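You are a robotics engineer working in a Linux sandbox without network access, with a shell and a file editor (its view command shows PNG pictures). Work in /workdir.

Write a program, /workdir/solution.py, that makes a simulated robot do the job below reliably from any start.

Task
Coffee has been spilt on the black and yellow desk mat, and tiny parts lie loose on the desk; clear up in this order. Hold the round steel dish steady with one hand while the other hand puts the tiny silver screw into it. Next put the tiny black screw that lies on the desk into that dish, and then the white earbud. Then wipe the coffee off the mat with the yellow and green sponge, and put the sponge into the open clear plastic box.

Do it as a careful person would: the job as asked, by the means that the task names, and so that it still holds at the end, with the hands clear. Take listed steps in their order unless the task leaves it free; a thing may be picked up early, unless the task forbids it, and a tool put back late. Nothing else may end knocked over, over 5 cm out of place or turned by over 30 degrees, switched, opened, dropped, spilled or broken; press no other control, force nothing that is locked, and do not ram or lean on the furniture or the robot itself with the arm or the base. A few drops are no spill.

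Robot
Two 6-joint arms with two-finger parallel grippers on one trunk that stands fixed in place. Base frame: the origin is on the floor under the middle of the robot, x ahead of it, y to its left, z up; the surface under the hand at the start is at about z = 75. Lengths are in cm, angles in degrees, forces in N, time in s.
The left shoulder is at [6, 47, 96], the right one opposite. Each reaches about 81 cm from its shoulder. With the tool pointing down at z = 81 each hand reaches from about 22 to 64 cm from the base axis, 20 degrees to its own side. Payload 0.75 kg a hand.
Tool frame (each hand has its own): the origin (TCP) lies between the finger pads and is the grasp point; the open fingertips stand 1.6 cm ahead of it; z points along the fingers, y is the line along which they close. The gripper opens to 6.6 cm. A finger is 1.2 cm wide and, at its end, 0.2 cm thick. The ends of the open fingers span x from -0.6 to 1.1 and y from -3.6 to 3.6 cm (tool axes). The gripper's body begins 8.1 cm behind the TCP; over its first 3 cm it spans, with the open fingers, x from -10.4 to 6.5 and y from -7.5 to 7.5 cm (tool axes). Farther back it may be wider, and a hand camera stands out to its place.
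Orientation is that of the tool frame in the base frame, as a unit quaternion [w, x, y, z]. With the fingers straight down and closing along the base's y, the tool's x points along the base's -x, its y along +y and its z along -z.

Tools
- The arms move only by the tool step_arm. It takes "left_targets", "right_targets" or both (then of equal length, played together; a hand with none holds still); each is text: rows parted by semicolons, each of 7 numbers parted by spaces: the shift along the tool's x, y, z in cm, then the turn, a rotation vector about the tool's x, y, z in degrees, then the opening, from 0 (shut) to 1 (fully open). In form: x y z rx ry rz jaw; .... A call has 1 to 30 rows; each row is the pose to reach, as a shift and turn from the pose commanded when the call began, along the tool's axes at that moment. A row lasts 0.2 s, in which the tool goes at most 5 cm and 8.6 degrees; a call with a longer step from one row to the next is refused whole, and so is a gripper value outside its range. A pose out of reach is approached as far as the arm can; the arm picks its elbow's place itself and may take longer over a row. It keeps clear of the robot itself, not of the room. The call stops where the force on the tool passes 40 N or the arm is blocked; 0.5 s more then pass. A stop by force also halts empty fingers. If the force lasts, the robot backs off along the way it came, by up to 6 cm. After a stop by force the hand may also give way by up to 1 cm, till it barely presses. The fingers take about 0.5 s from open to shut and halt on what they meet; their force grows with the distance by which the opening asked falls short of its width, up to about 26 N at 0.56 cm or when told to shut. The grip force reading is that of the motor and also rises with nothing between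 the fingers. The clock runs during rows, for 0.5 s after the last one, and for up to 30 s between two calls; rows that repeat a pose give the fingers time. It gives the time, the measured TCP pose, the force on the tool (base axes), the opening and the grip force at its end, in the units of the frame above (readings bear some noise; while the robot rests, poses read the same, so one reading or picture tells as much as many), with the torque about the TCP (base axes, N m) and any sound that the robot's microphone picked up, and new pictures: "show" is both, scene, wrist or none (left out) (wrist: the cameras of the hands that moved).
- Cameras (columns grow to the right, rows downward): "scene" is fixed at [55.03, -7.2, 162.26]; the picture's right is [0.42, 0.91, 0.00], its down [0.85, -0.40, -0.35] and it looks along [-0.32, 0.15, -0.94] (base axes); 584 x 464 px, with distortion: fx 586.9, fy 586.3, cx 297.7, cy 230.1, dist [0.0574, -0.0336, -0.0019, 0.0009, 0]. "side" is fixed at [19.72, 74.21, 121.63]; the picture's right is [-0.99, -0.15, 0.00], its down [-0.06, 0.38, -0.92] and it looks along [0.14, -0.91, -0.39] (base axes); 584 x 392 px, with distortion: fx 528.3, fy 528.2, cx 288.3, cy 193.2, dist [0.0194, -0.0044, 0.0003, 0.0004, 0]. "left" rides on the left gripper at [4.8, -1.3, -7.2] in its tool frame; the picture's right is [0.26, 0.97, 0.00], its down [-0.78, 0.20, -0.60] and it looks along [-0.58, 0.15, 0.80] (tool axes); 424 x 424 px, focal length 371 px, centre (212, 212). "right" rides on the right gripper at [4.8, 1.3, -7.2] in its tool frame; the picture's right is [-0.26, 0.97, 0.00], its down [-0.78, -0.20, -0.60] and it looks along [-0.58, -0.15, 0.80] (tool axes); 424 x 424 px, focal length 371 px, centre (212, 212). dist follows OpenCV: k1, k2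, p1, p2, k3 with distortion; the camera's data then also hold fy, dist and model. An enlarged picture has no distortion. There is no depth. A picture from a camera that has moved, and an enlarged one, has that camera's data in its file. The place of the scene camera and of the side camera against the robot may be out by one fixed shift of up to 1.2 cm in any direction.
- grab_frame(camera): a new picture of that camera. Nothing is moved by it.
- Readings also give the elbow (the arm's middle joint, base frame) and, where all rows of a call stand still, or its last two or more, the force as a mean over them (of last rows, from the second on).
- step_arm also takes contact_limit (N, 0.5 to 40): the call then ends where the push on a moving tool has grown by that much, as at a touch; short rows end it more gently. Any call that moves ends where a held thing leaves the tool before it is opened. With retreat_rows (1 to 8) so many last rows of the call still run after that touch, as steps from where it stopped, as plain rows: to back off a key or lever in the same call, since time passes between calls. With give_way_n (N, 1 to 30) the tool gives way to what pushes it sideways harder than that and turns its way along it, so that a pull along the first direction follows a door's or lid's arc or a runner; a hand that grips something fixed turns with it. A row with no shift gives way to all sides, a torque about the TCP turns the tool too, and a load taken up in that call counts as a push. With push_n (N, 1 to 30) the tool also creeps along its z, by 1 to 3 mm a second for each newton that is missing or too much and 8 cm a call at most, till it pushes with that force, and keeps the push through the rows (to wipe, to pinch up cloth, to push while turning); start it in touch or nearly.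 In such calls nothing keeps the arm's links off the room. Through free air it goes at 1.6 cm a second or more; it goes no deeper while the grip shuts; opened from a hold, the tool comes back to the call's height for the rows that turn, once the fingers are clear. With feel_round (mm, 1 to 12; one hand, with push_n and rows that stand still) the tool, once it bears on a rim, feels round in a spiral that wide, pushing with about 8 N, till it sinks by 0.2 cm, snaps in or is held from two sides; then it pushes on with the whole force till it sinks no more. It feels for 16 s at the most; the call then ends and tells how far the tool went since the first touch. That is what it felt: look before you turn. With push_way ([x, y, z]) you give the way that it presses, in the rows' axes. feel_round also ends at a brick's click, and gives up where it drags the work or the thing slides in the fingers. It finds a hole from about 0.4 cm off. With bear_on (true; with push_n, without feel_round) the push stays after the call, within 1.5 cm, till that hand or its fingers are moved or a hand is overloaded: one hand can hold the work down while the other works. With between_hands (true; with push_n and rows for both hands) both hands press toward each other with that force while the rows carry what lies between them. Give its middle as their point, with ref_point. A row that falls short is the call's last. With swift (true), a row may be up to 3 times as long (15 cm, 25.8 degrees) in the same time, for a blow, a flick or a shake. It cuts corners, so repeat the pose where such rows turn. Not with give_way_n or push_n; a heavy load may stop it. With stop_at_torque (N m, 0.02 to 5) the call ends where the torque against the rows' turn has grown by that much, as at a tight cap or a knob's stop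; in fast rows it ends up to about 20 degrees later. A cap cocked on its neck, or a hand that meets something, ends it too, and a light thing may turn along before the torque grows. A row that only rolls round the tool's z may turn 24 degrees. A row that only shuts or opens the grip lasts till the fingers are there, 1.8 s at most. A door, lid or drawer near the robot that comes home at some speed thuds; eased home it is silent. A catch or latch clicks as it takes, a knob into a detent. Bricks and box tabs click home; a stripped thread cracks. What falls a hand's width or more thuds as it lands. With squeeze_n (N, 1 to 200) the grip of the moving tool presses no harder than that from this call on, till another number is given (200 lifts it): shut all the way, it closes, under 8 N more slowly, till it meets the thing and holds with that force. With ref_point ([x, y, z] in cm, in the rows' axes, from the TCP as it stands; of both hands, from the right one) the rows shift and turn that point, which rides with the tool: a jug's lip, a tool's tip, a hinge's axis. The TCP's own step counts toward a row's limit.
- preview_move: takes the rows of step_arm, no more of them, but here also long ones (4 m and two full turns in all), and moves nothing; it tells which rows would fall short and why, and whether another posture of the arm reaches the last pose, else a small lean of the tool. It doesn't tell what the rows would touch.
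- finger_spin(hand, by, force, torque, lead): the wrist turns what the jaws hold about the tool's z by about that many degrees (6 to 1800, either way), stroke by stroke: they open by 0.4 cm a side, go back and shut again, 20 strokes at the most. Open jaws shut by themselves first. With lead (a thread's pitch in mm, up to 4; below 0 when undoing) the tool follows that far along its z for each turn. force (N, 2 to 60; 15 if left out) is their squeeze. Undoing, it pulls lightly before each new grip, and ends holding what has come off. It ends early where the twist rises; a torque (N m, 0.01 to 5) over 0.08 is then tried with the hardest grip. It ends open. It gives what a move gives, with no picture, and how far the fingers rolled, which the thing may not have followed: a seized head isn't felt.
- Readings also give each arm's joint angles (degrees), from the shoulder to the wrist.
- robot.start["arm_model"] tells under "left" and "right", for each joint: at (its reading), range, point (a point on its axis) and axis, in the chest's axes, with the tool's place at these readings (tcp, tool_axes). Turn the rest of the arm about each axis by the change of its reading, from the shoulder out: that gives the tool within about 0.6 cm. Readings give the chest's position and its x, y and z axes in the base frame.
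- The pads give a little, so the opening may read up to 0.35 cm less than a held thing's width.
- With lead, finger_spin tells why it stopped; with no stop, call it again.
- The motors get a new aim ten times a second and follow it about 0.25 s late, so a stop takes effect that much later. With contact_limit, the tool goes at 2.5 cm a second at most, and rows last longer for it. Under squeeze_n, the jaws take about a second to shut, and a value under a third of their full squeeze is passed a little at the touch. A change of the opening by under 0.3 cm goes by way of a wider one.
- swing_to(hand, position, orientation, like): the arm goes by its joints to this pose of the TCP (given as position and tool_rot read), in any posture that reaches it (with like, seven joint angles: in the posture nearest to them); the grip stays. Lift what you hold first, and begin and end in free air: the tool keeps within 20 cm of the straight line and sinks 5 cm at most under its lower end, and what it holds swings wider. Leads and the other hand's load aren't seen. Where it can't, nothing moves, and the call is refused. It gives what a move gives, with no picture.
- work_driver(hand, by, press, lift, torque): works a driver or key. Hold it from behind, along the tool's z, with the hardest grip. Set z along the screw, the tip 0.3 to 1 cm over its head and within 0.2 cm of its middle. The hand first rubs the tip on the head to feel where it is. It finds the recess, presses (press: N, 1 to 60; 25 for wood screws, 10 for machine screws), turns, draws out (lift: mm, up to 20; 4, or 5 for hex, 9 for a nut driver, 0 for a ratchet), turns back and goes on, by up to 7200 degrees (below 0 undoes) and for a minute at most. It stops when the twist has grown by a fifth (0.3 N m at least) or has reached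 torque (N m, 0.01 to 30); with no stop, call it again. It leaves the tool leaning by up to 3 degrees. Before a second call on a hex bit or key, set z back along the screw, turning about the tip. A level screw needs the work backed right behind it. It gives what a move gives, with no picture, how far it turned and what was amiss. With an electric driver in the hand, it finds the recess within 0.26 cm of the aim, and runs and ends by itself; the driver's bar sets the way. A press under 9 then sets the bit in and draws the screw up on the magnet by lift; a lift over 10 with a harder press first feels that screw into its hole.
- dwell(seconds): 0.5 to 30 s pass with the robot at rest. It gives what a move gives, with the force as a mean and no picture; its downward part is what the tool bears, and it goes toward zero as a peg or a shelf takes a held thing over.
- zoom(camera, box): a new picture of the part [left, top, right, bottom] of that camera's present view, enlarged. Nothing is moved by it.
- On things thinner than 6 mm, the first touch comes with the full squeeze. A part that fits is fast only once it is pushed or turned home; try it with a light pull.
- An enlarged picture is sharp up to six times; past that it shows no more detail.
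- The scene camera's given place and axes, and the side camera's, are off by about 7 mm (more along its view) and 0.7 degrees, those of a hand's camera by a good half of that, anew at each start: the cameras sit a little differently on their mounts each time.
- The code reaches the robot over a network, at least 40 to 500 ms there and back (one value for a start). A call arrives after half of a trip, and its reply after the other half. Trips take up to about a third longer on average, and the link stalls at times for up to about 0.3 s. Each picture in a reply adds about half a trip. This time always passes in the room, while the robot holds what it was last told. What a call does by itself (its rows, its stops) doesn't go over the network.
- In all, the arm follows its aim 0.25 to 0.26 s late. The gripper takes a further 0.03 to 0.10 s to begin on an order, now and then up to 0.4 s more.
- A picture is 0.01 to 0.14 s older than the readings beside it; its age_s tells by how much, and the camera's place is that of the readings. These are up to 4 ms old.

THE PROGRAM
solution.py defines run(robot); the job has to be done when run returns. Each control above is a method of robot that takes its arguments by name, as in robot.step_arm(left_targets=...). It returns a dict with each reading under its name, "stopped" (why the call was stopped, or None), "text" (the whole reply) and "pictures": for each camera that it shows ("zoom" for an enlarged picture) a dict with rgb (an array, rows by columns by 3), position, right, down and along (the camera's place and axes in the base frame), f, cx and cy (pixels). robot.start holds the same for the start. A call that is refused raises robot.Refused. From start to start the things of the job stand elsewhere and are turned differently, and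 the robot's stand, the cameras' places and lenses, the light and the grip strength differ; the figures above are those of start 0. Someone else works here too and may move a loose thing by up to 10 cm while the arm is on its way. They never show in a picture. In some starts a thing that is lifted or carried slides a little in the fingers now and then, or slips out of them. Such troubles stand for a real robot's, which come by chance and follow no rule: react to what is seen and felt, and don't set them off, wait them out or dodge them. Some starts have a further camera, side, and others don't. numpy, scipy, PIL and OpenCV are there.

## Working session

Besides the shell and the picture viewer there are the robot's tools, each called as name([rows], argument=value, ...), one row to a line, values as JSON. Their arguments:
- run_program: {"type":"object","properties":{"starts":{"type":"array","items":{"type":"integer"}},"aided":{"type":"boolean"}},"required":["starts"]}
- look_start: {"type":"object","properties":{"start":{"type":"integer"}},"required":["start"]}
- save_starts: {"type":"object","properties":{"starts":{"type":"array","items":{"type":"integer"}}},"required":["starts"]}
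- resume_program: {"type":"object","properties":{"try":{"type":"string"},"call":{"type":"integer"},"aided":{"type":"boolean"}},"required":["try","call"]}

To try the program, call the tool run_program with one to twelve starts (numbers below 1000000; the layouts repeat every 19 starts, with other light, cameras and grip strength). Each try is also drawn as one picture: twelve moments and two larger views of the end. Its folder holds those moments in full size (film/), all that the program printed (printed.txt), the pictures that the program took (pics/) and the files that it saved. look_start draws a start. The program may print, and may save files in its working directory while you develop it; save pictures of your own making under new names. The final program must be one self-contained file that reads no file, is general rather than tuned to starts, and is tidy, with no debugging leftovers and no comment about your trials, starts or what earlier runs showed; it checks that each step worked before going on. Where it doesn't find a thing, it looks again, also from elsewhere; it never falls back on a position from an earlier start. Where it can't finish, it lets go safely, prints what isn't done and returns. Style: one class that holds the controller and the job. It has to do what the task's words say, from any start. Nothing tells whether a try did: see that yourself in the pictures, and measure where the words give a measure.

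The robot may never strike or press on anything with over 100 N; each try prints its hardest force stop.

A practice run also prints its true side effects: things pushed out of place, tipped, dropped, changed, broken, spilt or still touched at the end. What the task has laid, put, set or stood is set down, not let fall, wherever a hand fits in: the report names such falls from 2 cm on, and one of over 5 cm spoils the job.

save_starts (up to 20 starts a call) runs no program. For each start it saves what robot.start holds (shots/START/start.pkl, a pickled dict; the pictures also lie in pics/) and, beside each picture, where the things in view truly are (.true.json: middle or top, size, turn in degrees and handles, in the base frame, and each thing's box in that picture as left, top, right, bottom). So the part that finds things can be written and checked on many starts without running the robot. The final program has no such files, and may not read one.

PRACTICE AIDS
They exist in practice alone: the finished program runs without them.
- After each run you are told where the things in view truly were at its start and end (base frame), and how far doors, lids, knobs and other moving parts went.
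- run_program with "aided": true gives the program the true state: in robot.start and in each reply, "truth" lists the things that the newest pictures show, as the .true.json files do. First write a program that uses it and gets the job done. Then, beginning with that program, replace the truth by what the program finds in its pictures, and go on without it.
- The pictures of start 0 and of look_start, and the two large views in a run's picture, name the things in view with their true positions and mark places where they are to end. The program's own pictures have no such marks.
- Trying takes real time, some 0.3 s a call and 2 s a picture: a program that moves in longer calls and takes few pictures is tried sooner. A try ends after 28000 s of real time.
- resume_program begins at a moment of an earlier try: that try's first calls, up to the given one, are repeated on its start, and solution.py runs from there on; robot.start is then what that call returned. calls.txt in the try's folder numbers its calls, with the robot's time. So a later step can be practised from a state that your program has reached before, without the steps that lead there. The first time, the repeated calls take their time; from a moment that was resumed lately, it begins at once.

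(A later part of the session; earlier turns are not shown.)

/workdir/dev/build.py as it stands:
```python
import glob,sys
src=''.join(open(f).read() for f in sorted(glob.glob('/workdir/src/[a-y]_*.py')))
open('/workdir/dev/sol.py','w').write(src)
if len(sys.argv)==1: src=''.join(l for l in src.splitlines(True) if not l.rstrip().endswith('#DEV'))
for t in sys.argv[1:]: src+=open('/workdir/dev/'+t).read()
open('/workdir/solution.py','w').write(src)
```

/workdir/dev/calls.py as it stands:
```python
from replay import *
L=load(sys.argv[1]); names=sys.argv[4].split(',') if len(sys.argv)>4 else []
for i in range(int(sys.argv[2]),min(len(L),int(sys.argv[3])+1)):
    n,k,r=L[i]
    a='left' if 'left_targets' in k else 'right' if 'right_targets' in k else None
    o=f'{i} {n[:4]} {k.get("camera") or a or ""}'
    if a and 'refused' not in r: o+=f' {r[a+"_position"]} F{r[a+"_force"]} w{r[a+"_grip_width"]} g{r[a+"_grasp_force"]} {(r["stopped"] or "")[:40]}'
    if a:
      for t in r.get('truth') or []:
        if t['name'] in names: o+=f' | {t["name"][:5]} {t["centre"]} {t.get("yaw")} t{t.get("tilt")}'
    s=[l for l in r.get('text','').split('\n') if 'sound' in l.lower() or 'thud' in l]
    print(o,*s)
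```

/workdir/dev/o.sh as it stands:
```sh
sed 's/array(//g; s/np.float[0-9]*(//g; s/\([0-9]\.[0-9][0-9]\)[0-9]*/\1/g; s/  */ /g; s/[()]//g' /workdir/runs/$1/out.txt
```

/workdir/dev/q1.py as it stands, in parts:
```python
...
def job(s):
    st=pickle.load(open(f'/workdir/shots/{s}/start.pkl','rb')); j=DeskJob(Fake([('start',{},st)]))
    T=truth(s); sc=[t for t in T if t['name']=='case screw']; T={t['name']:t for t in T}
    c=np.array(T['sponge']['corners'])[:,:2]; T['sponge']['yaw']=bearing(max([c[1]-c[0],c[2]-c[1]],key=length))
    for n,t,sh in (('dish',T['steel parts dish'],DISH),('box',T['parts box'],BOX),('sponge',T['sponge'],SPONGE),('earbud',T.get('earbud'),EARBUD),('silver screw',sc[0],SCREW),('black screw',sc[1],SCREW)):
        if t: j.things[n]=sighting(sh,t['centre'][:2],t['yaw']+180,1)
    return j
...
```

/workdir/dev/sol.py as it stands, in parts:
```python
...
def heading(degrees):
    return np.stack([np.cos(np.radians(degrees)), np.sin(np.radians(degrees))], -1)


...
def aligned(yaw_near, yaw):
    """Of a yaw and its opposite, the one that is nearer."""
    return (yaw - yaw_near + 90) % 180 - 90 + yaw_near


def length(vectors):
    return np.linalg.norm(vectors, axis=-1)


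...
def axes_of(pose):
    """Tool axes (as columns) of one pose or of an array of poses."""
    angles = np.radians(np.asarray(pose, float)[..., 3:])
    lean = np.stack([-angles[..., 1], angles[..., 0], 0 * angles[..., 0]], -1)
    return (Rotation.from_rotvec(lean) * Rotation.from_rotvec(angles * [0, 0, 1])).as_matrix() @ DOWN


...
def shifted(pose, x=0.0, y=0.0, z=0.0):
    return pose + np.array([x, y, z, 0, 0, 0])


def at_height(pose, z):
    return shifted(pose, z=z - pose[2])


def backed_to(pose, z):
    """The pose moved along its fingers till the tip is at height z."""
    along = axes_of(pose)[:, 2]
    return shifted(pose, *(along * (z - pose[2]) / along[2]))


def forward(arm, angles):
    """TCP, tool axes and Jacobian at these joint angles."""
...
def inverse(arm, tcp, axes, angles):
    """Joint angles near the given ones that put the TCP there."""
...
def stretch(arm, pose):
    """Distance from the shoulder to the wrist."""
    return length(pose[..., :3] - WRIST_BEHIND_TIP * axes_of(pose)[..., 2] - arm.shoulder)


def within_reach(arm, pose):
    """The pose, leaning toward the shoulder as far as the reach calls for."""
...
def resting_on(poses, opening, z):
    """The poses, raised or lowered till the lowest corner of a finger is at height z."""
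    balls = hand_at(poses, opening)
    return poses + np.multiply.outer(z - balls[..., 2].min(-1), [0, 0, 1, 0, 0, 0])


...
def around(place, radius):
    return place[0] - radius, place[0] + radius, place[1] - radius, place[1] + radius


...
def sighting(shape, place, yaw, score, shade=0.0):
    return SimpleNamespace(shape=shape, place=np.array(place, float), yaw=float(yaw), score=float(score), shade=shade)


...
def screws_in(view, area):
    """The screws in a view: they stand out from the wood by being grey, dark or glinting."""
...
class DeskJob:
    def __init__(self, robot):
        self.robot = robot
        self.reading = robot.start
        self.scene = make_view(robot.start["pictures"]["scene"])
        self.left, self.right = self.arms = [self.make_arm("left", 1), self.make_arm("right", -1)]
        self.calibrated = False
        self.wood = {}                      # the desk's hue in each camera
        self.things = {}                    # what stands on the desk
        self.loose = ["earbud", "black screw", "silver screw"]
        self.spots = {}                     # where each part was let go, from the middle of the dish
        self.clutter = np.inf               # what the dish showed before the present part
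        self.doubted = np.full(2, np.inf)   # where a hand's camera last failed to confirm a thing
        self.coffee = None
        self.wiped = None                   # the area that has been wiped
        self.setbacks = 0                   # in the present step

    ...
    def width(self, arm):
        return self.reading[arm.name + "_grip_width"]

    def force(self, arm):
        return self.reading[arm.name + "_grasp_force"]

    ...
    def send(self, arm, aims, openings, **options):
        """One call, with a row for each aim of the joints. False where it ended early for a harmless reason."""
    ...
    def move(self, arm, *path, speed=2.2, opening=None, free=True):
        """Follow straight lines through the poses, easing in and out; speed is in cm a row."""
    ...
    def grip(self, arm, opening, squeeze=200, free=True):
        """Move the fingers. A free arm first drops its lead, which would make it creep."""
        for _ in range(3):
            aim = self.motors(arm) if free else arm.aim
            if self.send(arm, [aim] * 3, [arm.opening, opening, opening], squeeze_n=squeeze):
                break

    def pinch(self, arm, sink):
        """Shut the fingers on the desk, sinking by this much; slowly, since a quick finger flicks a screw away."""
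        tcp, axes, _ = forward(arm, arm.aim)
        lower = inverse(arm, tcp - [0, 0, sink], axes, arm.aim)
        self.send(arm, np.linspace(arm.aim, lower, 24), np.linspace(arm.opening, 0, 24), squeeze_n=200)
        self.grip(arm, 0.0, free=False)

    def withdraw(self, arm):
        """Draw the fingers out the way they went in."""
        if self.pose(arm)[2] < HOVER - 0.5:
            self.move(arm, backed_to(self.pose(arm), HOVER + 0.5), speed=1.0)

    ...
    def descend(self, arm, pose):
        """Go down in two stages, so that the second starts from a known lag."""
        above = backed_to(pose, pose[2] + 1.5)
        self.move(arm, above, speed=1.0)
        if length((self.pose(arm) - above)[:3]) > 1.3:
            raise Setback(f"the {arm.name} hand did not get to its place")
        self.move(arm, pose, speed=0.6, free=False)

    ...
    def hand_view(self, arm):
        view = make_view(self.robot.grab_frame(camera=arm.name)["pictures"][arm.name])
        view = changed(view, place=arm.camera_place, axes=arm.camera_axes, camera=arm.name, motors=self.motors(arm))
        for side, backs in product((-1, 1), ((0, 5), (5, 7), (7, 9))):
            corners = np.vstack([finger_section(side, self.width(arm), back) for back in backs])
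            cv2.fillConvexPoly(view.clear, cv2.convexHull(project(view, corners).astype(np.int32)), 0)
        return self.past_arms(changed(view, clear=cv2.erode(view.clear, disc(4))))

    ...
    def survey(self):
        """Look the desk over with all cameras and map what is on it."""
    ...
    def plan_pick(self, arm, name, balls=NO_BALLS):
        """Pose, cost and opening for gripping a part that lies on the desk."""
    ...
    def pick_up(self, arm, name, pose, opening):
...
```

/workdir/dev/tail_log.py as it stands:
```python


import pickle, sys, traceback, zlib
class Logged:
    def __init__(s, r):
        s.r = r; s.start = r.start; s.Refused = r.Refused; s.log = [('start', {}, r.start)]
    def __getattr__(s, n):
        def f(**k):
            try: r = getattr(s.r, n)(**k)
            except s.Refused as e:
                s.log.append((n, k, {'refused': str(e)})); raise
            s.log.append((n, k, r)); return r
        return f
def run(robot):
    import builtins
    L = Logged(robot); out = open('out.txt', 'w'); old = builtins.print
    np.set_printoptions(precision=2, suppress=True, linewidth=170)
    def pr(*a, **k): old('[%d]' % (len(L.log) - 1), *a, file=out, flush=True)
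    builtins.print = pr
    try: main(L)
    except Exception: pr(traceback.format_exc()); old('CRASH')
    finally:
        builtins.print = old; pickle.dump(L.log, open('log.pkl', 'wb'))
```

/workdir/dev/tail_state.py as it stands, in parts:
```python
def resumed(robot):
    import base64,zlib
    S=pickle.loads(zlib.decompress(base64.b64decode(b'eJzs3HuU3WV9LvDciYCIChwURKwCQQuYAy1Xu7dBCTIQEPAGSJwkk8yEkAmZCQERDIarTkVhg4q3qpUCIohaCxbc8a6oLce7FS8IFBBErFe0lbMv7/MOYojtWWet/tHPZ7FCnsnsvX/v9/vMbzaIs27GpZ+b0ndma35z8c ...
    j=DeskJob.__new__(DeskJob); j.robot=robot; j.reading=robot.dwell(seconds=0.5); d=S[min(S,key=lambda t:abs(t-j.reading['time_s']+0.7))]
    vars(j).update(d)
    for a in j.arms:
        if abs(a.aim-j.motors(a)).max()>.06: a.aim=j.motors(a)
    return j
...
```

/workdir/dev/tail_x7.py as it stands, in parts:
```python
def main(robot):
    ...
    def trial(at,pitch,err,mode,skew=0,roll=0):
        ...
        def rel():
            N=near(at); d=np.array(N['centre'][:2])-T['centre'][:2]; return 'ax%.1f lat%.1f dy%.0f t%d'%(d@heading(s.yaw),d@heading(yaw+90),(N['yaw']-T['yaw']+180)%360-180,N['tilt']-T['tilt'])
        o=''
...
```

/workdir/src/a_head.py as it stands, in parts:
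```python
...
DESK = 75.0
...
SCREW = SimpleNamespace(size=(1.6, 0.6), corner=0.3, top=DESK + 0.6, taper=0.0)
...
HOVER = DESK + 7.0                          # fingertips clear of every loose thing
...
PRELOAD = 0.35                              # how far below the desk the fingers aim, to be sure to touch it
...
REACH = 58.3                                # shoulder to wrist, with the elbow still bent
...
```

View /workdir/view/a.png

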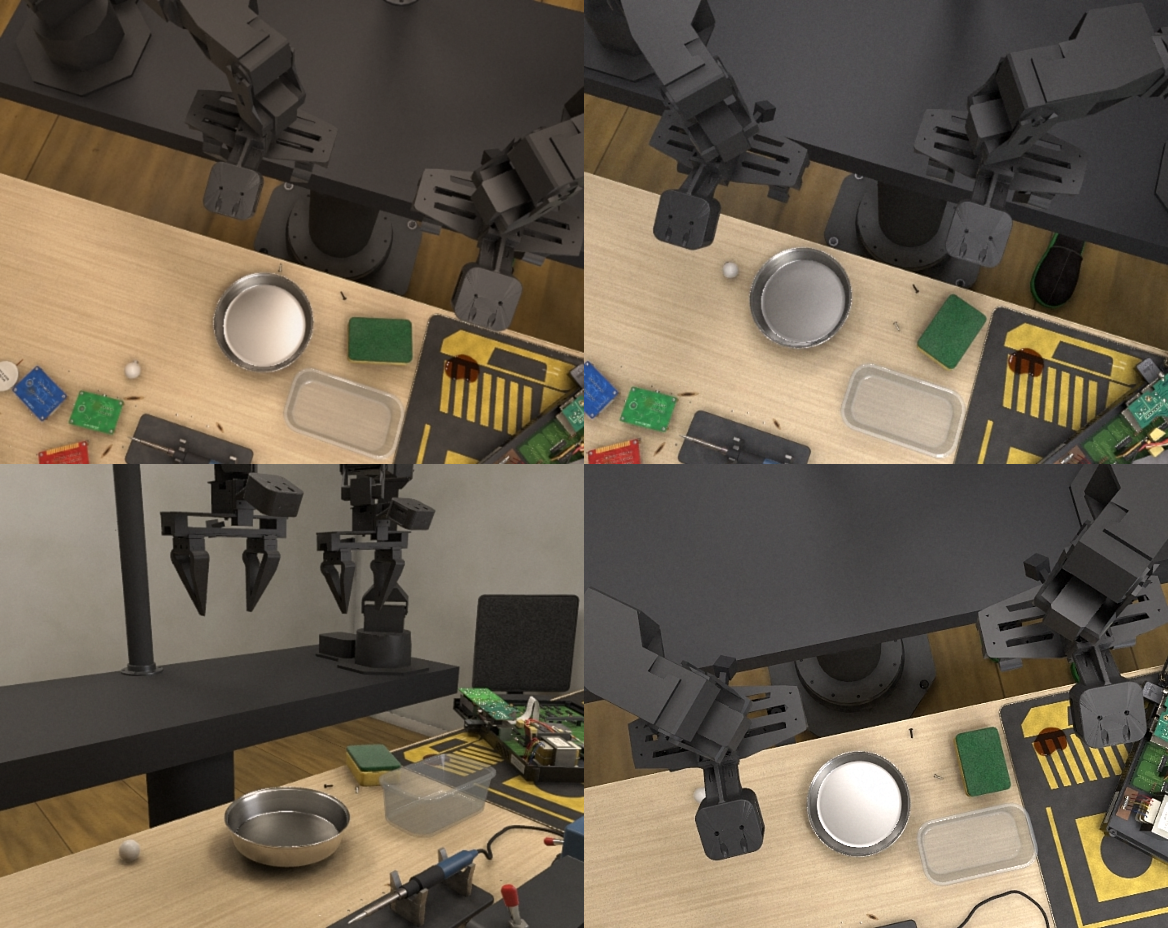

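```bash
cd /workdir/dev; cat > tail_x8.py <<'EOF'
def tr(j,n): return [t for t in j.reading.get('truth',[]) if t['name']==n]
def main(robot):
    j=DeskJob(robot); j.survey(); a=j.right; home=np.array([50.,-22.]); rng=np.random.default_rng(2)
    pose,c,op=j.plan_pick(a,'black screw'); j.pick_up(a,'black screw',pose,op); j.withdraw(a)
    trials(j,a,home,rng,product((12,-12,22,-22),(0,-18),(0,20,-20),('ramp','deep','narrow')))
def trials(j,a,home,rng,cases):
    last=[None]
    def near():
        c=[t for t in tr(j,'case screw') if length(t['centre'][:2]-home)<12]
        if c: last[0]=c[0]
        return last[0]
    def put():
        p=within_reach(a,np.r_[home,DESK+.3,0,0,rng.uniform(-30,120)]); z=max(j.pose(a)[2],78); j.move(a,at_height(j.pose(a),z),at_height(p,z)); j.descend(a,shifted(p,z=-.2)); j.grip(a,2.0); j.move(a,at_height(p,HOVER))
    def trial(roll,pitch,skew,mode):
        T=near(); yaw=aligned(45,T['yaw']+skew); h=T['yaw']+180; op=1.3 if mode=='narrow' else 2.0
        def aim(place,hy):
            p=np.r_[place+.5*heading(hy),DESK+.3,pitch*heading(yaw)+roll*heading(yaw+90),yaw]
            p[:3]+=.3*axes_of(p)[:,2]; return resting_on(p,op,DESK)
        p=aim(np.array(T['centre'][:2]),h)
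        if stretch(a,p)>REACH-.6: roll=-roll; p=aim(np.array(T['centre'][:2]),h)
        if stretch(a,p)>REACH-.6: pitch=0; p=aim(np.array(T['centre'][:2]),h)
        j.move(a,backed_to(p,HOVER+2),opening=op); j.move(a,backed_to(p,HOVER),speed=1.)
        s=screws_in(j.hand_view(a),around(T['centre'],4))
        if not s: print('unseen',T['centre'],T['tilt']); s=[sighting(SCREW,T['centre'][:2],h,1)]
        s=s[0]; p=aim(s.place,s.yaw); u=a.shoulder[:2]-p[:2]; p[:2]+=.2*u/length(u)
        j.descend(a,shifted(p,z=-PRELOAD)); t=j.pose(a)-p
        j.pinch(a,(p[2]-resting_on(p,.3,DESK)[2])*(2 if mode=='deep' else 1))
        g=j.pose(a)-p; A=axes_of(p); w=j.width(a); N=near(); d=np.array(N['centre'][:2])-T['centre'][:2]
        j.move(a,at_height(p,HOVER))
        print('T',mode,roll,pitch,skew,'fwd' if heading(yaw)@heading(s.yaw)>0 else 'rear',w,j.width(a),'yaw%.0f'%yaw,'touch',np.r_[t[:2]@heading(yaw),t[:2]@heading(yaw+90),t[2]],'end',np.r_[g[:2]@heading(yaw),g[:2]@heading(yaw+90),g[2]],'ax%.1f lat%.1f dy%.0f'%(d@heading(yaw),d@heading(yaw+90),(N['yaw']-T['yaw']+180)%360-180))
        if j.width(a)>.06: put()
    put()
    for case in cases:
      try: trial(*case)
      except Setback as e: print('setback',str(e)[:60]); j.grip(a,2.0); j.withdraw(a)
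EOF
python3 build.py tail_log.py tail_x8.py
```

```text
(no output)
```

run_program(starts=[13], aided=true)

```text
start 13: the program ran to its end; ended at 2295 s after 912 calls; force stops 0; side effects: stock screw was dropped, not set down; sponge was laid on the spill, not wiped over it; case screw was let fall 6 cm into its place; picture: runs/032_start13/film.png
truly, at the start (base frame, cm): steel parts dish middle [41.0, -4.0, 77.1], turned -90.0 degrees; case screw middle [39.7, 8.5, 75.3], turned 59.0 degrees; parts dish top [41.0, -4.0, 76.4], turned -90.0 degrees; case screw middle [32.3, 6.0, 75.3], turned -4.0 degrees; earbud middle [34.9, -26.6, 76.1], turned 65.0 degrees; sponge middle [38.9, 15.2, 76.6]; screw tub top [50.0, 11.0, 75.4], turned -90.0 degrees; parts box middle [50.0, 11.0, 78.0], turned -90.0 degrees; soldering iron middle [62.2, -7.8, 78.8], turned -90.0 degrees; circuit board middle [60.6, -23.2, 76.0], turned -86.0 degrees; video adapter cover middle [34.3, 42.9, 77.6], turned -37.0 degrees; iron stand middle [62.2, -8.2, 77.3], turned -90.0 degrees; circuit board middle [60.6, -32.2, 76.0], turned -114.0 degrees
truly, at the end (base frame, cm): steel parts dish middle [41.0, -4.0, 77.1], turned -90.0 degrees; case screw middle [39.7, 8.5, 75.3], turned 59.0 degrees; parts dish top [41.0, -4.0, 76.4], turned -90.0 degrees; case screw middle [53.7, -1.7, 75.3], turned -33.0 degrees; earbud middle [34.9, -26.6, 76.1], turned 65.0 degrees; sponge middle [38.9, 15.2, 76.6]; screw tub top [50.0, 11.0, 75.4], turned -90.0 degrees; circuit board middle [60.6, -23.2, 76.0], turned -86.0 degrees; circuit board middle [60.6, -32.2, 76.0], turned -114.0 degrees; circuit board middle [68.4, -24.6, 76.0], turned -59.0 degrees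; iron stand middle [62.2, -8.2, 77.3], turned -90.0 degrees; soldering iron middle [62.2, -7.8, 78.8], turned -90.0 degrees; solder wick middle [59.5, -38.5, 75.4], turned -115.0 degrees; memory chip middle [58.4, -43.8, 75.3], turned -66.0 degrees; capacitor middle [76.2, -25.3, 75.6], turned -55.0 degrees; video adapter cover middle [34.3, 42.9, 77.6], turned -37.0 degrees
truly, parts that move: soldering station switch turns from 0 (shut) to 44 (open) degrees: -0 at the start, -0 to -0 on the way, -0 at the end; right key slides from 0 (shut) to 4 (open) mm: -0 at the start, -0 to -0 on the way, -0 at the end; down key slides from 0 (shut) to 4 (open) mm: -0 at the start, -0 to -0 on the way, -0 at the end; temperature dial turns from 0 (shut) to 270 (open) degrees: 0 at the start, 0 to 0 on the way, 0 at the end; left key slides from 0 (shut) to 4 (open) mm: -0 at the start, -0 to -0 on the way, -0 at the end; fume fan switch turns from 0 (shut) to 44 (open) degrees: -0 at the start, -0 to -0 on the way, -0 at the end; fan rotor turns from 0 (shut) to 360 (open) degrees: 0 at the start, 0 to 0 on the way, 0 at the end
```

```bash
cd /workdir/dev; sh o.sh 032_start13 | cut -c1-130 | sed 's/touch//; s/end//; s/\[ /[/g' | head -90
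```

```text
[56] chart {'dish': [40.73, -3.92], 2, 0.77, 'box': [49.69, 10.99], 89, 0.68, 'sponge': [38.68, 15.32], 0, 0.89, 'earbud': [34.59
[59] seen [0.03, -0.05], -3, 1.12, -1.52
[61]  [0.08 0.17 0.06 -0.52 -0.17 0.01]
[64] gripped [0.12 0.37 0.01 -0.51 -0.63 0.47] 0.48 32.8
[78] T ramp 12 0 0 rear 0.46 0.46 yaw7  [0.1 0.06 0.08]  [0.15 0.02 -0.07] ax0.1 lat-0.1 dy2
[91] T deep 12 0 0 rear 0.46 0.46 yaw18  [-0.01 0.12 0.1 ]  [0.2 0.17 -0.06] ax0.3 lat0.2 dy4
[104] T narrow 12 0 0 rear 0.48 0.48 yaw94  [-0.01 -0.01 0.12]  [0.05 -0.43 0.03] ax0.1 lat-0.2 dy2
[117] T ramp 12 0 20 rear 0.46 0.46 yaw7  [0.02 0.14 0.1 ]  [0.14 0.16 -0.05] ax0.1 lat0.1 dy1
[130] T deep 12 0 20 rear 0.46 0.46 yaw62  [0.1 0.01 0.11]  [0.36 -0.43 -0.05] ax0.2 lat-0.2 dy7
[143] T narrow 12 0 20 rear 0.46 0.46 yaw87  [-0.03 0.09 0.12]  [0.11 -0.49 0.04] ax0.1 lat-0.3 dy6
[156] T ramp 12 0 -20 rear 0.46 0.46 yaw-34  [-0.04 0.15 0.08]  [0.03 0.16 -0.06] ax0.2 lat-0.1 dy-17
[169] T deep 12 0 -20 rear 0.46 0.46 yaw-41  [-0.02 0.1 0.11]  [0.06 0.09 -0.06] ax0.1 lat-0.3 dy-17
[182] T narrow 12 0 -20 rear 0.46 0.46 yaw-7  [-0.11 0.02 0.1 ]  [0.02 0.12 0.03] ax0.2 lat-0.1 dy-16
[195] T ramp 12 -18 0 rear 0.46 0.46 yaw72  [0.03 -0.03 0.15]  [0.45 -0.48 0.05] ax0.2 lat-0.3 dy8
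[208] T deep 12 -18 0 rear 0.46 0.46 yaw65  [-0.02 0. 0.17]  [0.56 -0.21 0. ] ax0.4 lat-0.1 dy2
[221] T narrow 12 -18 0 rear 0.46 0.46 yaw-5  [0.03 0.07 0.16]  [0.11 0.11 0.08] ax0.1 lat0.0 dy5
[234] T ramp 12 -18 20 rear 0.48 0.48 yaw68  [0.08 -0.12 0.15]  [0.4 -0.28 0.04] ax0.3 lat-0.1 dy19
[247] T deep 12 -18 20 rear 0.46 0.46 yaw95  [-0.14 -0.02 0.16]  [0.21 -0.49 0.01] ax0.3 lat-0.4 dy-1
[260] T narrow 12 -18 20 rear 0.46 0.46 yaw28  [0.18 0.07 0.17]  [0.54 -0.11 0.09] ax0.2 lat-0.2 dy4
[273] T ramp 12 -18 -20 rear 0.46 0.46 yaw34  [0.12 0.06 0.16]  [0.49 -0.19 -0. ] ax0.2 lat-0.4 dy-11
[286] T deep 12 -18 -20 rear 0.46 0.46 yaw118  [-0.18 -0.13 0.15]  [-0.06 -0.6 0.01] ax0.1 lat-0.4 dy6
[299] T narrow 12 -18 -20 rear 0.48 0.48 yaw88  [-0.04 -0.07 0.17]  [0.29 -0.6 0.11] ax0.3 lat-0.5 dy-5
[312] T ramp -12 0 0 rear 0.46 0.46 yaw51  [0.04 -0.26 0.09]  [0.08 -0.12 -0.04] ax0.1 lat-0.1 dy1
[325] T deep -12 0 0 rear 0.48 0.48 yaw0  [0.34 0.09 0.13]  [0.61 0.57 -0.01] ax0.6 lat0.5 dy-7
[338] T narrow -12 0 0 rear 0.48 0.48 yaw14  [0.14 -0.05 0.12]  [0.4 0.37 0.04] ax0.2 lat0.3 dy-4
[351] T ramp -12 0 20 rear 0.46 0.46 yaw65  [-0.01 -0.16 0.1 ]  [0.08 -0.07 -0.05] ax0.1 lat0.2 dy13
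[364] T deep -12 0 20 rear 0.46 0.46 yaw118  [0.01 -0.2 0.09]  [-0.01 -0.13 -0.05] ax0.1 lat0.2 dy13
[377] T narrow -12 0 20 rear 0.48 0.48 yaw100  [-0.02 -0.23 0.1 ]  [0.05 -0.17 0.01] ax0.1 lat0.1 dy13
[390] T ramp -12 0 -20 rear 0.48 0.48 yaw-8  [0.2 0.07 0.12]  [0.3 0.52 -0. ] ax0.1 lat0.3 dy-12
[403] T deep -12 0 -20 rear 0.46 0.46 yaw96  [-0.11 -0.13 0.09]  [0.01 -0.14 -0.05] ax0.2 lat0.1 dy-5
[416] T narrow -12 0 -20 rear 0.46 0.46 yaw36  [-0.06 -0.01 0.1 ]  [0.14 0.05 0.04] ax0.1 lat0.2 dy-4
[429] T ramp -12 -18 0 rear 0.46 0.46 yaw90  [-0.18 -0.25 0.15]  [0.04 -0.33 -0. ] ax0.3 lat-0.2 dy-2
[442] T deep -12 -18 0 rear 0.46 0.46 yaw-22  [0.05 0.04 0.16]  [0.35 0.3 0.02] ax0.1 lat0.2 dy-2
[455] T narrow -12 -18 0 rear 0.46 0.46 yaw-22  [-0.07 -0. 0.15]  [0.23 0.47 0.1 ] ax0.2 lat0.2 dy-9
[468] T ramp -12 -18 20 rear 0.44 0.46 yaw6  [0.08 0.1 0.16]  [0.46 0.41 0.08] ax0.5 lat0.5 dy1
[481] T deep -12 -18 20 rear 0.46 0.46 yaw91  [-0.22 -0.21 0.15]  [-0.09 -0.36 -0. ] ax0.1 lat-0.2 dy-6
[494] T narrow -12 -18 20 rear 0.44 0.0 yaw62  [-0.05 -0.34 0.15]  [0.34 -0.22 0.07] ax0.5 lat-0.2 dy-10
[502] T ramp -12 -18 -20 rear 0.48 0.48 yaw1  [0.12 0.09 0.16]  [0.44 0.49 0.04] ax0.3 lat0.5 dy-8
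[515] T deep -12 -18 -20 rear 0.0 0.0 yaw89  [-0.25 -0.15 0.14]  [0.08 -0.23 -0.04] ax6.4 lat3.5 dy-159
[523] T narrow -12 -18 -20 fwd 0.48 0.48 yaw110  [-0.11 -0.18 0.13]  [0.02 -0.16 0.04] ax-0.1 lat0.3 dy-20
[536] T ramp 22 0 0 fwd 0.0 0.0 yaw65  [0.13 0.11 0.11]  [0.71 -0.45 0.2 ] ax0.2 lat-0.6 dy-18
[544] T deep 22 0 0 fwd 0.48 0.48 yaw47  [0.23 0.07 0.08]  [0.59 -0.33 -0.18] ax0.2 lat-0.4 dy-2
[557] T narrow 22 0 0 fwd 0.48 0.48 yaw29  [-0. 0.28 0.1 ]  [0.09 -0.02 -0.04] ax0.0 lat-0.1 dy1
[570] T ramp 22 0 20 fwd 0.48 0.48 yaw69  [0.16 0.03 0.08]  [0.26 -0.59 -0.12] ax-0.2 lat-0.5 dy-10
[583] T deep 22 0 20 fwd 0.48 0.48 yaw48  [0.1 0.12 0.08]  [0.35 -0.28 -0.18] ax0.1 lat-0.4 dy4
[596] T narrow 22 0 20 fwd 0.0 0.0 yaw102  [0.02 0. 0.13]  [0.04 -0.57 -0.17] ax-0.8 lat-0.5 dy-20
[604] T ramp 22 0 -20 fwd 0.48 0.48 yaw42  [0.08 0.02 0.11]  [0.53 -0.38 -0.15] ax0.1 lat-0.3 dy-15
[617] T deep 22 0 -20 fwd 0.48 0.48 yaw16  [-0.04 0.11 0.08]  [0.27 -0.18 -0.19] ax0.2 lat-0.2 dy-14
[630] T narrow 22 0 -20 fwd 0.48 0.48 yaw85  [0.06 0.1 0.11]  [0.13 -0.51 -0.02] ax-0.1 lat-0.3 dy-18
[643] T ramp 22 -18 0 fwd 0.5 0.5 yaw64  [0.09 -0.03 0.17]  [0.32 -0.4 -0.12] ax-0.1 lat-0.5 dy5
[656] T deep 22 -18 0 fwd 0.46 0.46 yaw101  [-0.05 -0.18 0.16]  [0.16 -0.83 -0.11] ax-0.0 lat-0.6 dy-17
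[669] T narrow 22 -18 0 fwd 0.5 0.5 yaw27  [-0.08 0.22 0.11]  [0.41 0.08 -0. ] ax0.2 lat-0.1 dy4
[682] T ramp 22 -18 20 fwd 0.0 0.0 yaw101  [-0.04 -0.1 0.13]  [0.14 -0.6 -0.25] ax-2.1 lat-0.7 dy9
[690] T deep 22 -18 20 fwd 0.46 0.46 yaw110  [-0.16 -0.21 0.15]  [0.03 -0.72 -0.12] ax-0.1 lat-0.6 dy-6
[703] T narrow 22 -18 20 fwd 0.46 0.46 yaw22  [0.04 0.21 0.12]  [0.56 0.01 -0.01] ax0.3 lat-0.1 dy-5
[716] T ramp 22 -18 -20 fwd 0.46 0.46 yaw9  [0.14 0.29 0.13]  [0.62 0.18 -0.12] ax0.1 lat-0.2 dy0
[729] T deep 22 -18 -20 fwd 0.46 0.46 yaw9  [0.17 0.31 0.14]  [0.52 0.29 -0.15] ax0.1 lat-0.0 dy2
[742] T narrow 22 -18 -20 fwd 0.19 0.19 yaw-9  [-0.22 0.25 0.11]  [0.19 0.12 0.1 ] ax0.3 lat0.1 dy-34
[756] T ramp 22 0 0 rear 0.48 0.48 yaw115  [0. -0. 0.13]  [-0.03 -0.56 -0.14] ax0.3 lat-0.3 dy20
[769] T deep 22 0 0 rear 0.48 0.48 yaw99  [0.07 -0.03 0.12]  [0.06 -0.8 -0.15] ax0.1 lat-0.5 dy16
[782] T narrow -22 0 0 rear 0.46 0.48 yaw46  [0.02 -0.15 0.1 ]  [0.14 0.23 -0.02] ax0.4 lat0.5 dy7
[790] unseen [50.7, -21.0, 75.4] 53
[795] T ramp -22 0 20 rear 0.0 0.0 yaw73  [-0.01 -0.3 0.14]  [0.18 -0.12 0.24] ax0.0 lat0.0 dy0
[798] unseen [50.7, -21.0, 75.4] 53
[803] T deep -22 0 20 rear 0.0 0.0 yaw73  [0.08 -0.17 0.1 ]  [0.22 -0.21 0.01] ax0.0 lat0.0 dy0
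[806] unseen [50.7, -21.0, 75.4] 53
[811] T narrow -22 0 20 rear 0.0 0.0 yaw73  [0.12 -0.23 0.1 ]  [0.11 -0.09 -0.18] ax0.0 lat0.0 dy0
[814] unseen [50.7, -21.0, 75.4] 53
[819] T ramp -22 0 -20 rear 0.0 0.0 yaw33  [0.08 -0.26 0.11]  [0.07 -0.02 -0.33] ax0.0 lat0.0 dy0
[822] unseen [50.7, -21.0, 75.4] 53
[827] T deep -22 0 -20 rear 0.0 0.0 yaw33  [0.04 -0.14 0.08]  [0.08 0.08 -0.32] ax0.0 lat0.0 dy0
[830] unseen [50.7, -21.0, 75.4] 53
[835] T narrow -22 0 -20 rear 0.08 0.0 yaw33  [0.02 -0.1 0.1 ]  [0.08 0.24 -0.12] ax0.0 lat0.0 dy0
[838] unseen [50.7, -21.0, 75.4] 53
[843] T ramp -22 -18 0 rear 0.04 0.0 yaw53  [0.11 -0.37 0.14]  [0.35 -0.2 -0.19] ax0.0 lat0.0 dy0
[846] unseen [50.7, -21.0, 75.4] 53
[851] T deep -22 -18 0 rear 0.0 0.0 yaw53  [0.11 -0.32 0.15]  [0.51 -0.18 -0.24] ax0.0 lat0.0 dy0
[854] unseen [50.7, -21.0, 75.4] 53
[859] T narrow -22 -18 0 rear 0.06 0.0 yaw53  [0.07 -0.19 0.15]  [0.35 -0.14 -0.08] ax0.0 lat0.0 dy0
[862] unseen [50.7, -21.0, 75.4] 53
[867] T ramp -22 -18 20 rear 0.0 0.0 yaw73  [-0.2 -0.29 0.13]  [-0.1 -0.15 -0.27] ax0.0 lat0.0 dy0
[870] unseen [50.7, -21.0, 75.4] 53
[875] T deep -22 -18 20 rear 0.0 0.0 yaw73  [-0.17 -0.3 0.14]  [-0.03 -0.31 -0.27] ax0.0 lat0.0 dy0
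[878] unseen [50.7, -21.0, 75.4] 53
[883] T narrow -22 -18 20 rear 0.08 0.0 yaw73  [-0.16 -0.19 0.15]  [-0. -0.04 -0.08] ax0.0 lat0.0 dy0
[886] unseen [50.7, -21.0, 75.4] 53
[891] T ramp -22 -18 -20 rear 0.0 0.0 yaw33  [0.24 -0.23 0.14]  [0.48 0.12 -0.26] ax0.0 lat0.0 dy0
[894] unseen [50.7, -21.0, 75.4] 53
[899] T deep -22 -18 -20 rear 0.0 0.0 yaw33  [0.09 -0.18 0.17]  [0.46 0. -0.25] ax0.0 lat0.0 dy0
[902] unseen [50.7, -21.0, 75.4] 53
```

View /workdir/runs/032_start13/film.png

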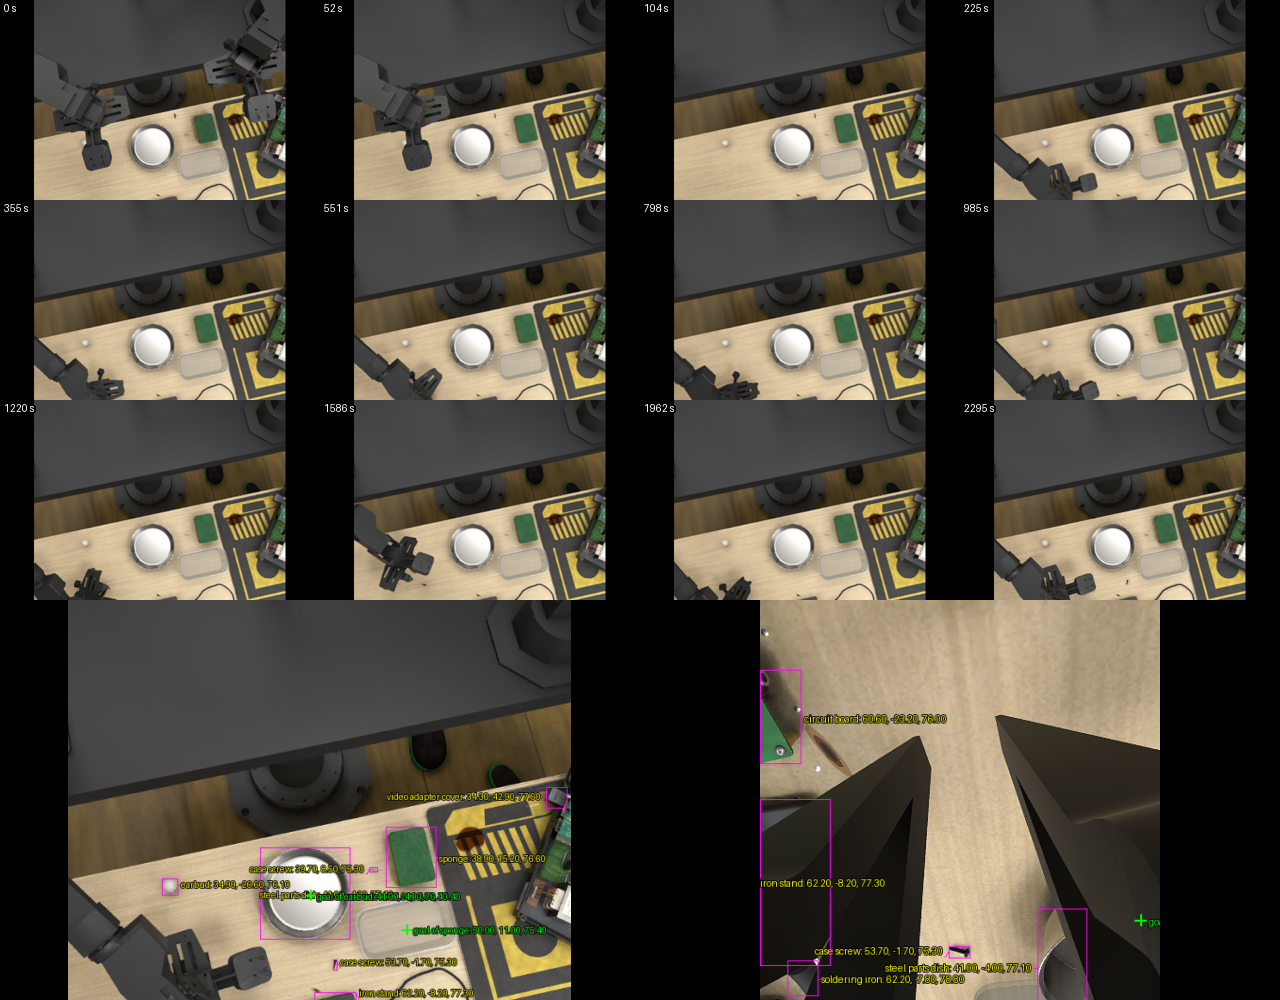

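```bash
cd /workdir/dev; python3 calls.py 032_start13 778 790 'case screw' | sed 's/| case  \[39.7[^|]*//' | cut -c1-170;  python3 calls.py 032_start13 491 495 'case screw' | sed 's/| case  \[39.7[^|]*//' | cut -c1-170; python3 calls.py 032_start13 512 515 'case screw' | sed 's/| case  \[39.7[^|]*//' | cut -c1-170; cat sl.py; python3 sl.py '032*' | tail -20
```

```text
778 step right [51.25, -22.48, 77.81] F[2.1, 0.0, 5.0] w1.28 g0.0  | case  [50.8, -21.6, 75.3] 46.0 t45
779 step right [51.01, -22.17, 76.71] F[4.5, 0.2, 12.6] w1.26 g0.0  | case  [50.8, -21.6, 75.3] 46.0 t45
780 step right [50.81, -21.83, 76.59] F[-5.0, -2.6, 10.3] w0.46 g32.7  | case  [50.7, -21.0, 75.4] 53.0 t53
781 step right [50.82, -21.83, 76.59] F[-3.2, -1.9, 10.3] w0.46 g33.1  | case  [50.7, -21.0, 75.4] 53.0 t53
782 step right [50.86, -22.0, 83.28] F[-0.7, 0.7, -8.7] w0.48 g32.9  | case  [50.8, -21.3, 82.1] 54.0 t53
783 step right [50.5, -21.8, 83.88] F[-15.8, -7.5, 0.4] w0.0 g25.4 stopped in row 11 (right hand): the held | case  [53.7, -1.7, 75.3] -33.0 t70
784 step right [50.49, -21.53, 77.94] F[3.2, 0.9, 4.8] w0.0 g25.3  | case  [53.7, -1.7, 75.3] -33.0 t74
785 step right [50.2, -21.82, 76.57] F[-0.9, 0.0, 7.1] w0.0 g25.3  | case  [53.7, -1.7, 75.3] -33.0 t74
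786 step right [50.17, -21.89, 76.61] F[2.1, 1.3, -2.3] w1.99 g0.0  | case  [53.7, -1.7, 75.3] -33.0 t74
787 step right [50.26, -21.75, 83.44] F[-0.2, -1.4, -8.4] w1.99 g0.0  | case  [53.7, -1.7, 75.3] -33.0 t74
788 step right [54.22, -22.29, 85.17] F[-17.0, -6.1, 1.0] w1.99 g0.2  | case  [53.7, -1.7, 75.3] -33.0 t74
789 step right [53.78, -22.14, 83.57] F[4.0, 0.9, 5.1] w1.99 g0.1  | case  [53.7, -1.7, 75.3] -33.0 t74
790 grab right
491 step right [50.73, -22.42, 76.89] F[-13.5, -7.3, 12.2] w1.2 g0.2  | case  [50.7, -21.7, 75.2] 42.0 t133
492 step right [50.79, -22.04, 76.81] F[-6.0, -3.4, 9.9] w0.44 g33.2  | case  [51.1, -21.3, 75.3] 33.0 t15
493 step right [50.8, -22.03, 76.81] F[-5.5, -2.8, 9.5] w0.44 g33.0  | case  [51.1, -21.3, 75.3] 32.0 t15
494 step right [50.94, -22.02, 78.48] F[-4.3, -1.6, 4.6] w0.0 g25.7 stopped in row 5 (right hand): the held  | case  [51.4, -21.4, 75.3] 21.0 t15
495 step right [48.55, -23.7, 85.36] F[13.0, 5.5, -6.2] w1.99 g0.0  | case  [51.4, -21.4, 75.3] 21.0 t15
512 step right [50.77, -22.6, 76.93] F[-11.8, -8.1, 13.1] w1.89 g0.0  | case  [50.4, -21.8, 75.3] 109.0 t45
513 step right [50.84, -22.29, 76.74] F[-9.4, -3.4, 0.0] w0.0 g25.9 stopped in row 24 (right hand): the held | case  [47.0, -15.3, 75.3] -50.0 t75
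514 step right [50.85, -22.29, 76.75] F[-7.7, -3.3, 0.3] w0.0 g26.5  | case  [47.0, -15.3, 75.3] -50.0 t74
515 step right [50.85, -22.25, 83.74] F[0.1, -0.2, -8.6] w0.0 g25.9  | case  [47.0, -15.3, 75.3] -50.0 t74
from replay import *
from scipy.spatial.transform import Rotation
for f in sorted(glob.glob(f'/workdir/runs/{sys.argv[1]}/log.pkl')):
    L=pickle.load(open(f,'rb')); last={}; o=''
    for i,(n,k,r) in enumerate(L):
        for a in ('left','right'):
            if a+'_targets' not in k or 'refused' in r: continue
            p=np.array(r[a+'_position']); w,x,y,z=r[a+'_tool_rot']; A=Rotation.from_quat([x,y,z,w]).as_matrix()
            T=[t for t in r.get('truth',[]) if t['name'] in('case screw','earbud','sponge')]
            t=min(T,key=lambda t:np.linalg.norm(t['centre']-p),default=None)
            shut=float(k[a+'_targets'].split()[-1])
            if t and np.linalg.norm(t['centre']-p)<5 and r[a+'_grasp_force']>3.5:
                q=(t['centre']-p)@A
                if a in last and np.linalg.norm(q-last[a][0])>.25: o+=f' [{i} {t["name"][:5]} {q-last[a][0]} w{last[a][1]}>{r[a+"_grip_width"]}]'
                last[a]=q,r[a+'_grip_width'],shut
            else:
                if a in last and shut<=last[a][2] and not(r[a+'_grasp_force']>3.5 and r[a+'_grip_width']>.1): o+=f' [{i} LOST]'
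                last.pop(a,None)
    print(f.split('/')[-2],o)
032_start13  [494 case  [ 0.57 -0.5   1.5 ] w0.44>0.0] [536 LOST] [596 LOST] [682 LOST] [783 LOST]
```

```bash
cd /workdir/dev; grep -n "squeeze\|grip(" tail_x[1-6].py | cut -c1-210; for r in 004_start3 005_start3 006_start1 008_start0 012_start1 020_start0; do echo $r; ls ../runs/$r | tr '\n' ' '; grep -h "squeeze" ../runs/$r/solution.py | cut -c1-160; done
```

```text
tail_x2.py:16:        j.grip(a,o); st(j,a,o); 
tail_x2.py:34:        j.grip(a,o); st(j,a); snap(j,at_height(b,79)); print(tr(j,'sponge'))
tail_x3.py:21:        j.grip(a,4.0); Z.append(sz(j)); f0=j.reading['left_grasp_force']
tail_x3.py:28:            j.grip(a,OPEN); H.append((sz(j),j.width(a)))
tail_x3.py:30:            j.grip(a,c); H.append(j.reading['left_grasp_force'])
tail_x4.py:5:        p=np.r_[home,DESK+.3,0,0,rng.uniform(10,80)]; j.move(a,at_height(j.pose(a),max(j.pose(a)[2],79)),at_height(p,max(j.pose(a)[2],79))); j.descend(a,shifted(p,z=-.2)); j.grip(a,2.0)
tail_x4.py:18:        if ramp: a.opening=0; j.send(a,[[0]*6+[o/OPEN] for o in np.linspace(.8,0,9)],squeeze_n=200)
tail_x4.py:19:        else: j.grip(a,0.)
tail_x4.py:25:      except Setback as e: print('setback',str(e)[:60]); j.grip(a,2.0)
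tail_x5.py:4:    j.grip(a,0.,free=False); print(j.width(a),near([31,-4]))
tail_x5.py:5:    p=j.pose(a); j.move(a,backed_to(p,78)); j.grip(j.right,2.6); j.right.hold=None; j.park(j.right)
tail_x5.py:6:    p=within_reach(a,shifted(p,x=1.5,y=-8)); j.move(a,backed_to(p,78)); j.descend(a,p); j.grip(a,2.0); j.park(a)
tail_x5.py:9:        p=np.r_[home,DESK+.3,0,0,rng.uniform(10,80)]; j.move(a,at_height(j.pose(a),max(j.pose(a)[2],78)),at_height(p,max(j.pose(a)[2],78))); j.descend(a,shifted(p,z=-.2)); j.grip(a,2.0)
tail_x5.py:22:        if mode=='old': j.move(a,resting_on(p,.6,DESK-PRELOAD),opening=.9,free=False); o=rel(); j.grip(a,0.,free=False)
tail_x5.py:23:        if mode=='ramp': j.send(a,[a.aim]*21,list(np.linspace(2,0,21)),squeeze_n=200)
tail_x5.py:24:        if mode=='fast': j.grip(a,0.,free=False)
tail_x5.py:31:      except Setback as e: print('setback',str(e)[:60]); j.grip(a,2.0)
004_start3
calls.txt film film.png log.pkl pics printed.txt solution.py 005_start3
calls.txt film film.png log.pkl pics printed.txt solution.py 006_start1
calls.txt film film.png log.pkl out.txt pics printed.txt solution.py 008_start0
calls.txt film film.png log.pkl out.txt pics printed.txt solution.py 012_start1
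calls.txt film film.png log.pkl out.txt pics printed.txt solution.py     def grip(self, arm, opening, squeeze=200):
            if self.send(arm, [[0, 0, 0, 0, 0, 0, opening / OPEN]] * 2, squeeze_n=squeeze):
        self.grip(arm, 0.0, squeeze=6)
            self.grip(arm, 0.0, squeeze=12)
020_start0
calls.txt film film.png log.pkl out.txt pics printed.txt solution.py     def grip(self, arm, opening, squeeze=200, free=True):
            if self.send(arm, [aim] * 3, [arm.opening, opening, opening], squeeze_n=squeeze):
        self.grip(arm, 0.0, squeeze=7)
            self.grip(arm, 0.0, squeeze=12)
```

```bash
cd /workdir/dev; python3 calls.py 032_start13 66 71 | cut -c1-100; python3 mkres.py 032_start13:70 | cut -c1-200; cat > tail_x9.py <<'EOF'
def main(robot):
    j=resumed(robot); a=j.right; home=np.array([50.,-22.]); rng=np.random.default_rng(3); a.hold=None
    trials(j,a,home,rng,[(0,0,0,m) for m in ('sq8','sq3','pos')]+list(product((24,-24),(0,-18),(20,-20),('sq8','sq3','pos'))))
def trials(j,a,home,rng,cases):
    last=[None]
    def near():
        c=[t for t in tr(j,'case screw') if length(np.subtract(t['centre'][:2],[39.7,8.5]))>.5]
        if c: last[0]=c[0]
        return last[0]
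    def put():
        p=within_reach(a,np.r_[home,DESK+.3,0,0,rng.uniform(-30,120)]); z=max(j.pose(a)[2],78); j.move(a,at_height(j.pose(a),z),at_height(p,z)); w=j.width(a); j.descend(a,shifted(p,z=-.2)); j.grip(a,2.0); j.move(a,at_height(p,HOVER))
        if w<.06: print('LOST',near()['centre'])
    def trial(roll,pitch,skew,mode):
        T=near()
        if length(T['centre'][:2]-home)>7:
            j.things['black screw']=sighting(SCREW,T['centre'][:2],T['yaw']+180,1); pose,c,op=j.plan_pick(a,'black screw'); j.pick_up(a,'black screw',pose,op); j.withdraw(a); put(); T=near()
        yaw=aligned(45,T['yaw']+skew); h=T['yaw']+180; op=1.6
        def aim(place,hy):
            p=np.r_[place+.5*heading(hy),DESK+.3,pitch*heading(yaw)+roll*heading(yaw+90),yaw]
            p[:3]+=.3*axes_of(p)[:,2]; return resting_on(p,op,DESK)
        p=aim(np.array(T['centre'][:2]),h)
        if stretch(a,p)>REACH-.6: roll=-roll; p=aim(np.array(T['centre'][:2]),h)
        if stretch(a,p)>REACH-.6: pitch=0; p=aim(np.array(T['centre'][:2]),h)
        j.move(a,backed_to(p,HOVER-1),opening=op)
        s=screws_in(j.hand_view(a),around(T['centre'],4))
        if not s: print('unseen',T['centre'],T['tilt']); s=[sighting(SCREW,T['centre'][:2],h,1)]
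        s=s[0]; p=aim(s.place,s.yaw); u=a.shoulder[:2]-p[:2]; p[:2]+=.2*u/length(u)
        j.descend(a,shifted(p,z=-PRELOAD)); t=j.pose(a)-p; t0=j.reading['time_s']
        sink=(p[2]-resting_on(p,.3,DESK)[2])*1.5
        tcp, axes, _ = forward(a, a.aim); lower = inverse(a, tcp - [0, 0, sink], axes, a.aim)
        end,sq={'sq8':(0,8),'sq3':(0,3),'pos':(.3,200),'full':(0,200)}[mode]
        j.send(a, np.vstack([np.linspace(a.aim, lower, 14),[lower]*10]), np.r_[np.linspace(op, end, 20),[end]*4], squeeze_n=sq)
        g=j.pose(a)-p; A=axes_of(p); w=j.width(a); f=j.force(a); t0=j.reading['time_s']-t0; N=near(); d=np.array(N['centre'][:2])-T['centre'][:2]
        j.move(a,at_height(p,79))
        print(mode,roll,pitch,skew,'fwd' if heading(yaw)@heading(s.yaw)>0 else 'rear',w,f,j.width(a),j.force(a),'t%.0f'%t0,np.r_[g[:2]@heading(yaw),g[:2]@heading(yaw+90),g[2]],'ax%.1f lat%.1f dy%.0f'%(d@heading(yaw),d@heading(yaw+90),(N['yaw']-T['yaw']+180)%360-180))
        if j.force(a)>1.5 and j.width(a)>.06: put()
        else: j.grip(a,2.0)
    for case in cases:
      try: trial(*case)
      except Setback as e: print('setback',str(e)[:60]); j.grip(a,2.0); j.withdraw(a)
EOF
python3 build.py tail_log.py tail_state.py tail_x9.py
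```

```text
66 step right [50.61, -21.77, 83.98] F[-17.2, -8.6, 1.5] w0.48 g33.0 
67 step right [50.45, -21.85, 78.05] F[2.5, 1.3, 5.1] w0.48 g33.2 
68 step right [50.74, -21.99, 76.61] F[-13.7, -6.5, 5.1] w0.48 g33.0 
69 step right [50.81, -22.01, 76.65] F[-4.8, -3.3, -1.5] w1.97 g0.0 
70 step right [50.6, -22.07, 83.43] F[0.2, -0.6, -7.8] w1.97 g0.1 
71 step right [50.85, -20.39, 85.38] F[-16.7, -12.4, 0.6] w1.97 g0.0 
end (71, 'step_arm')
032_start13:70 160.4 ['dish', 'box', 'sponge', 'earbud', 'silver screw']
```

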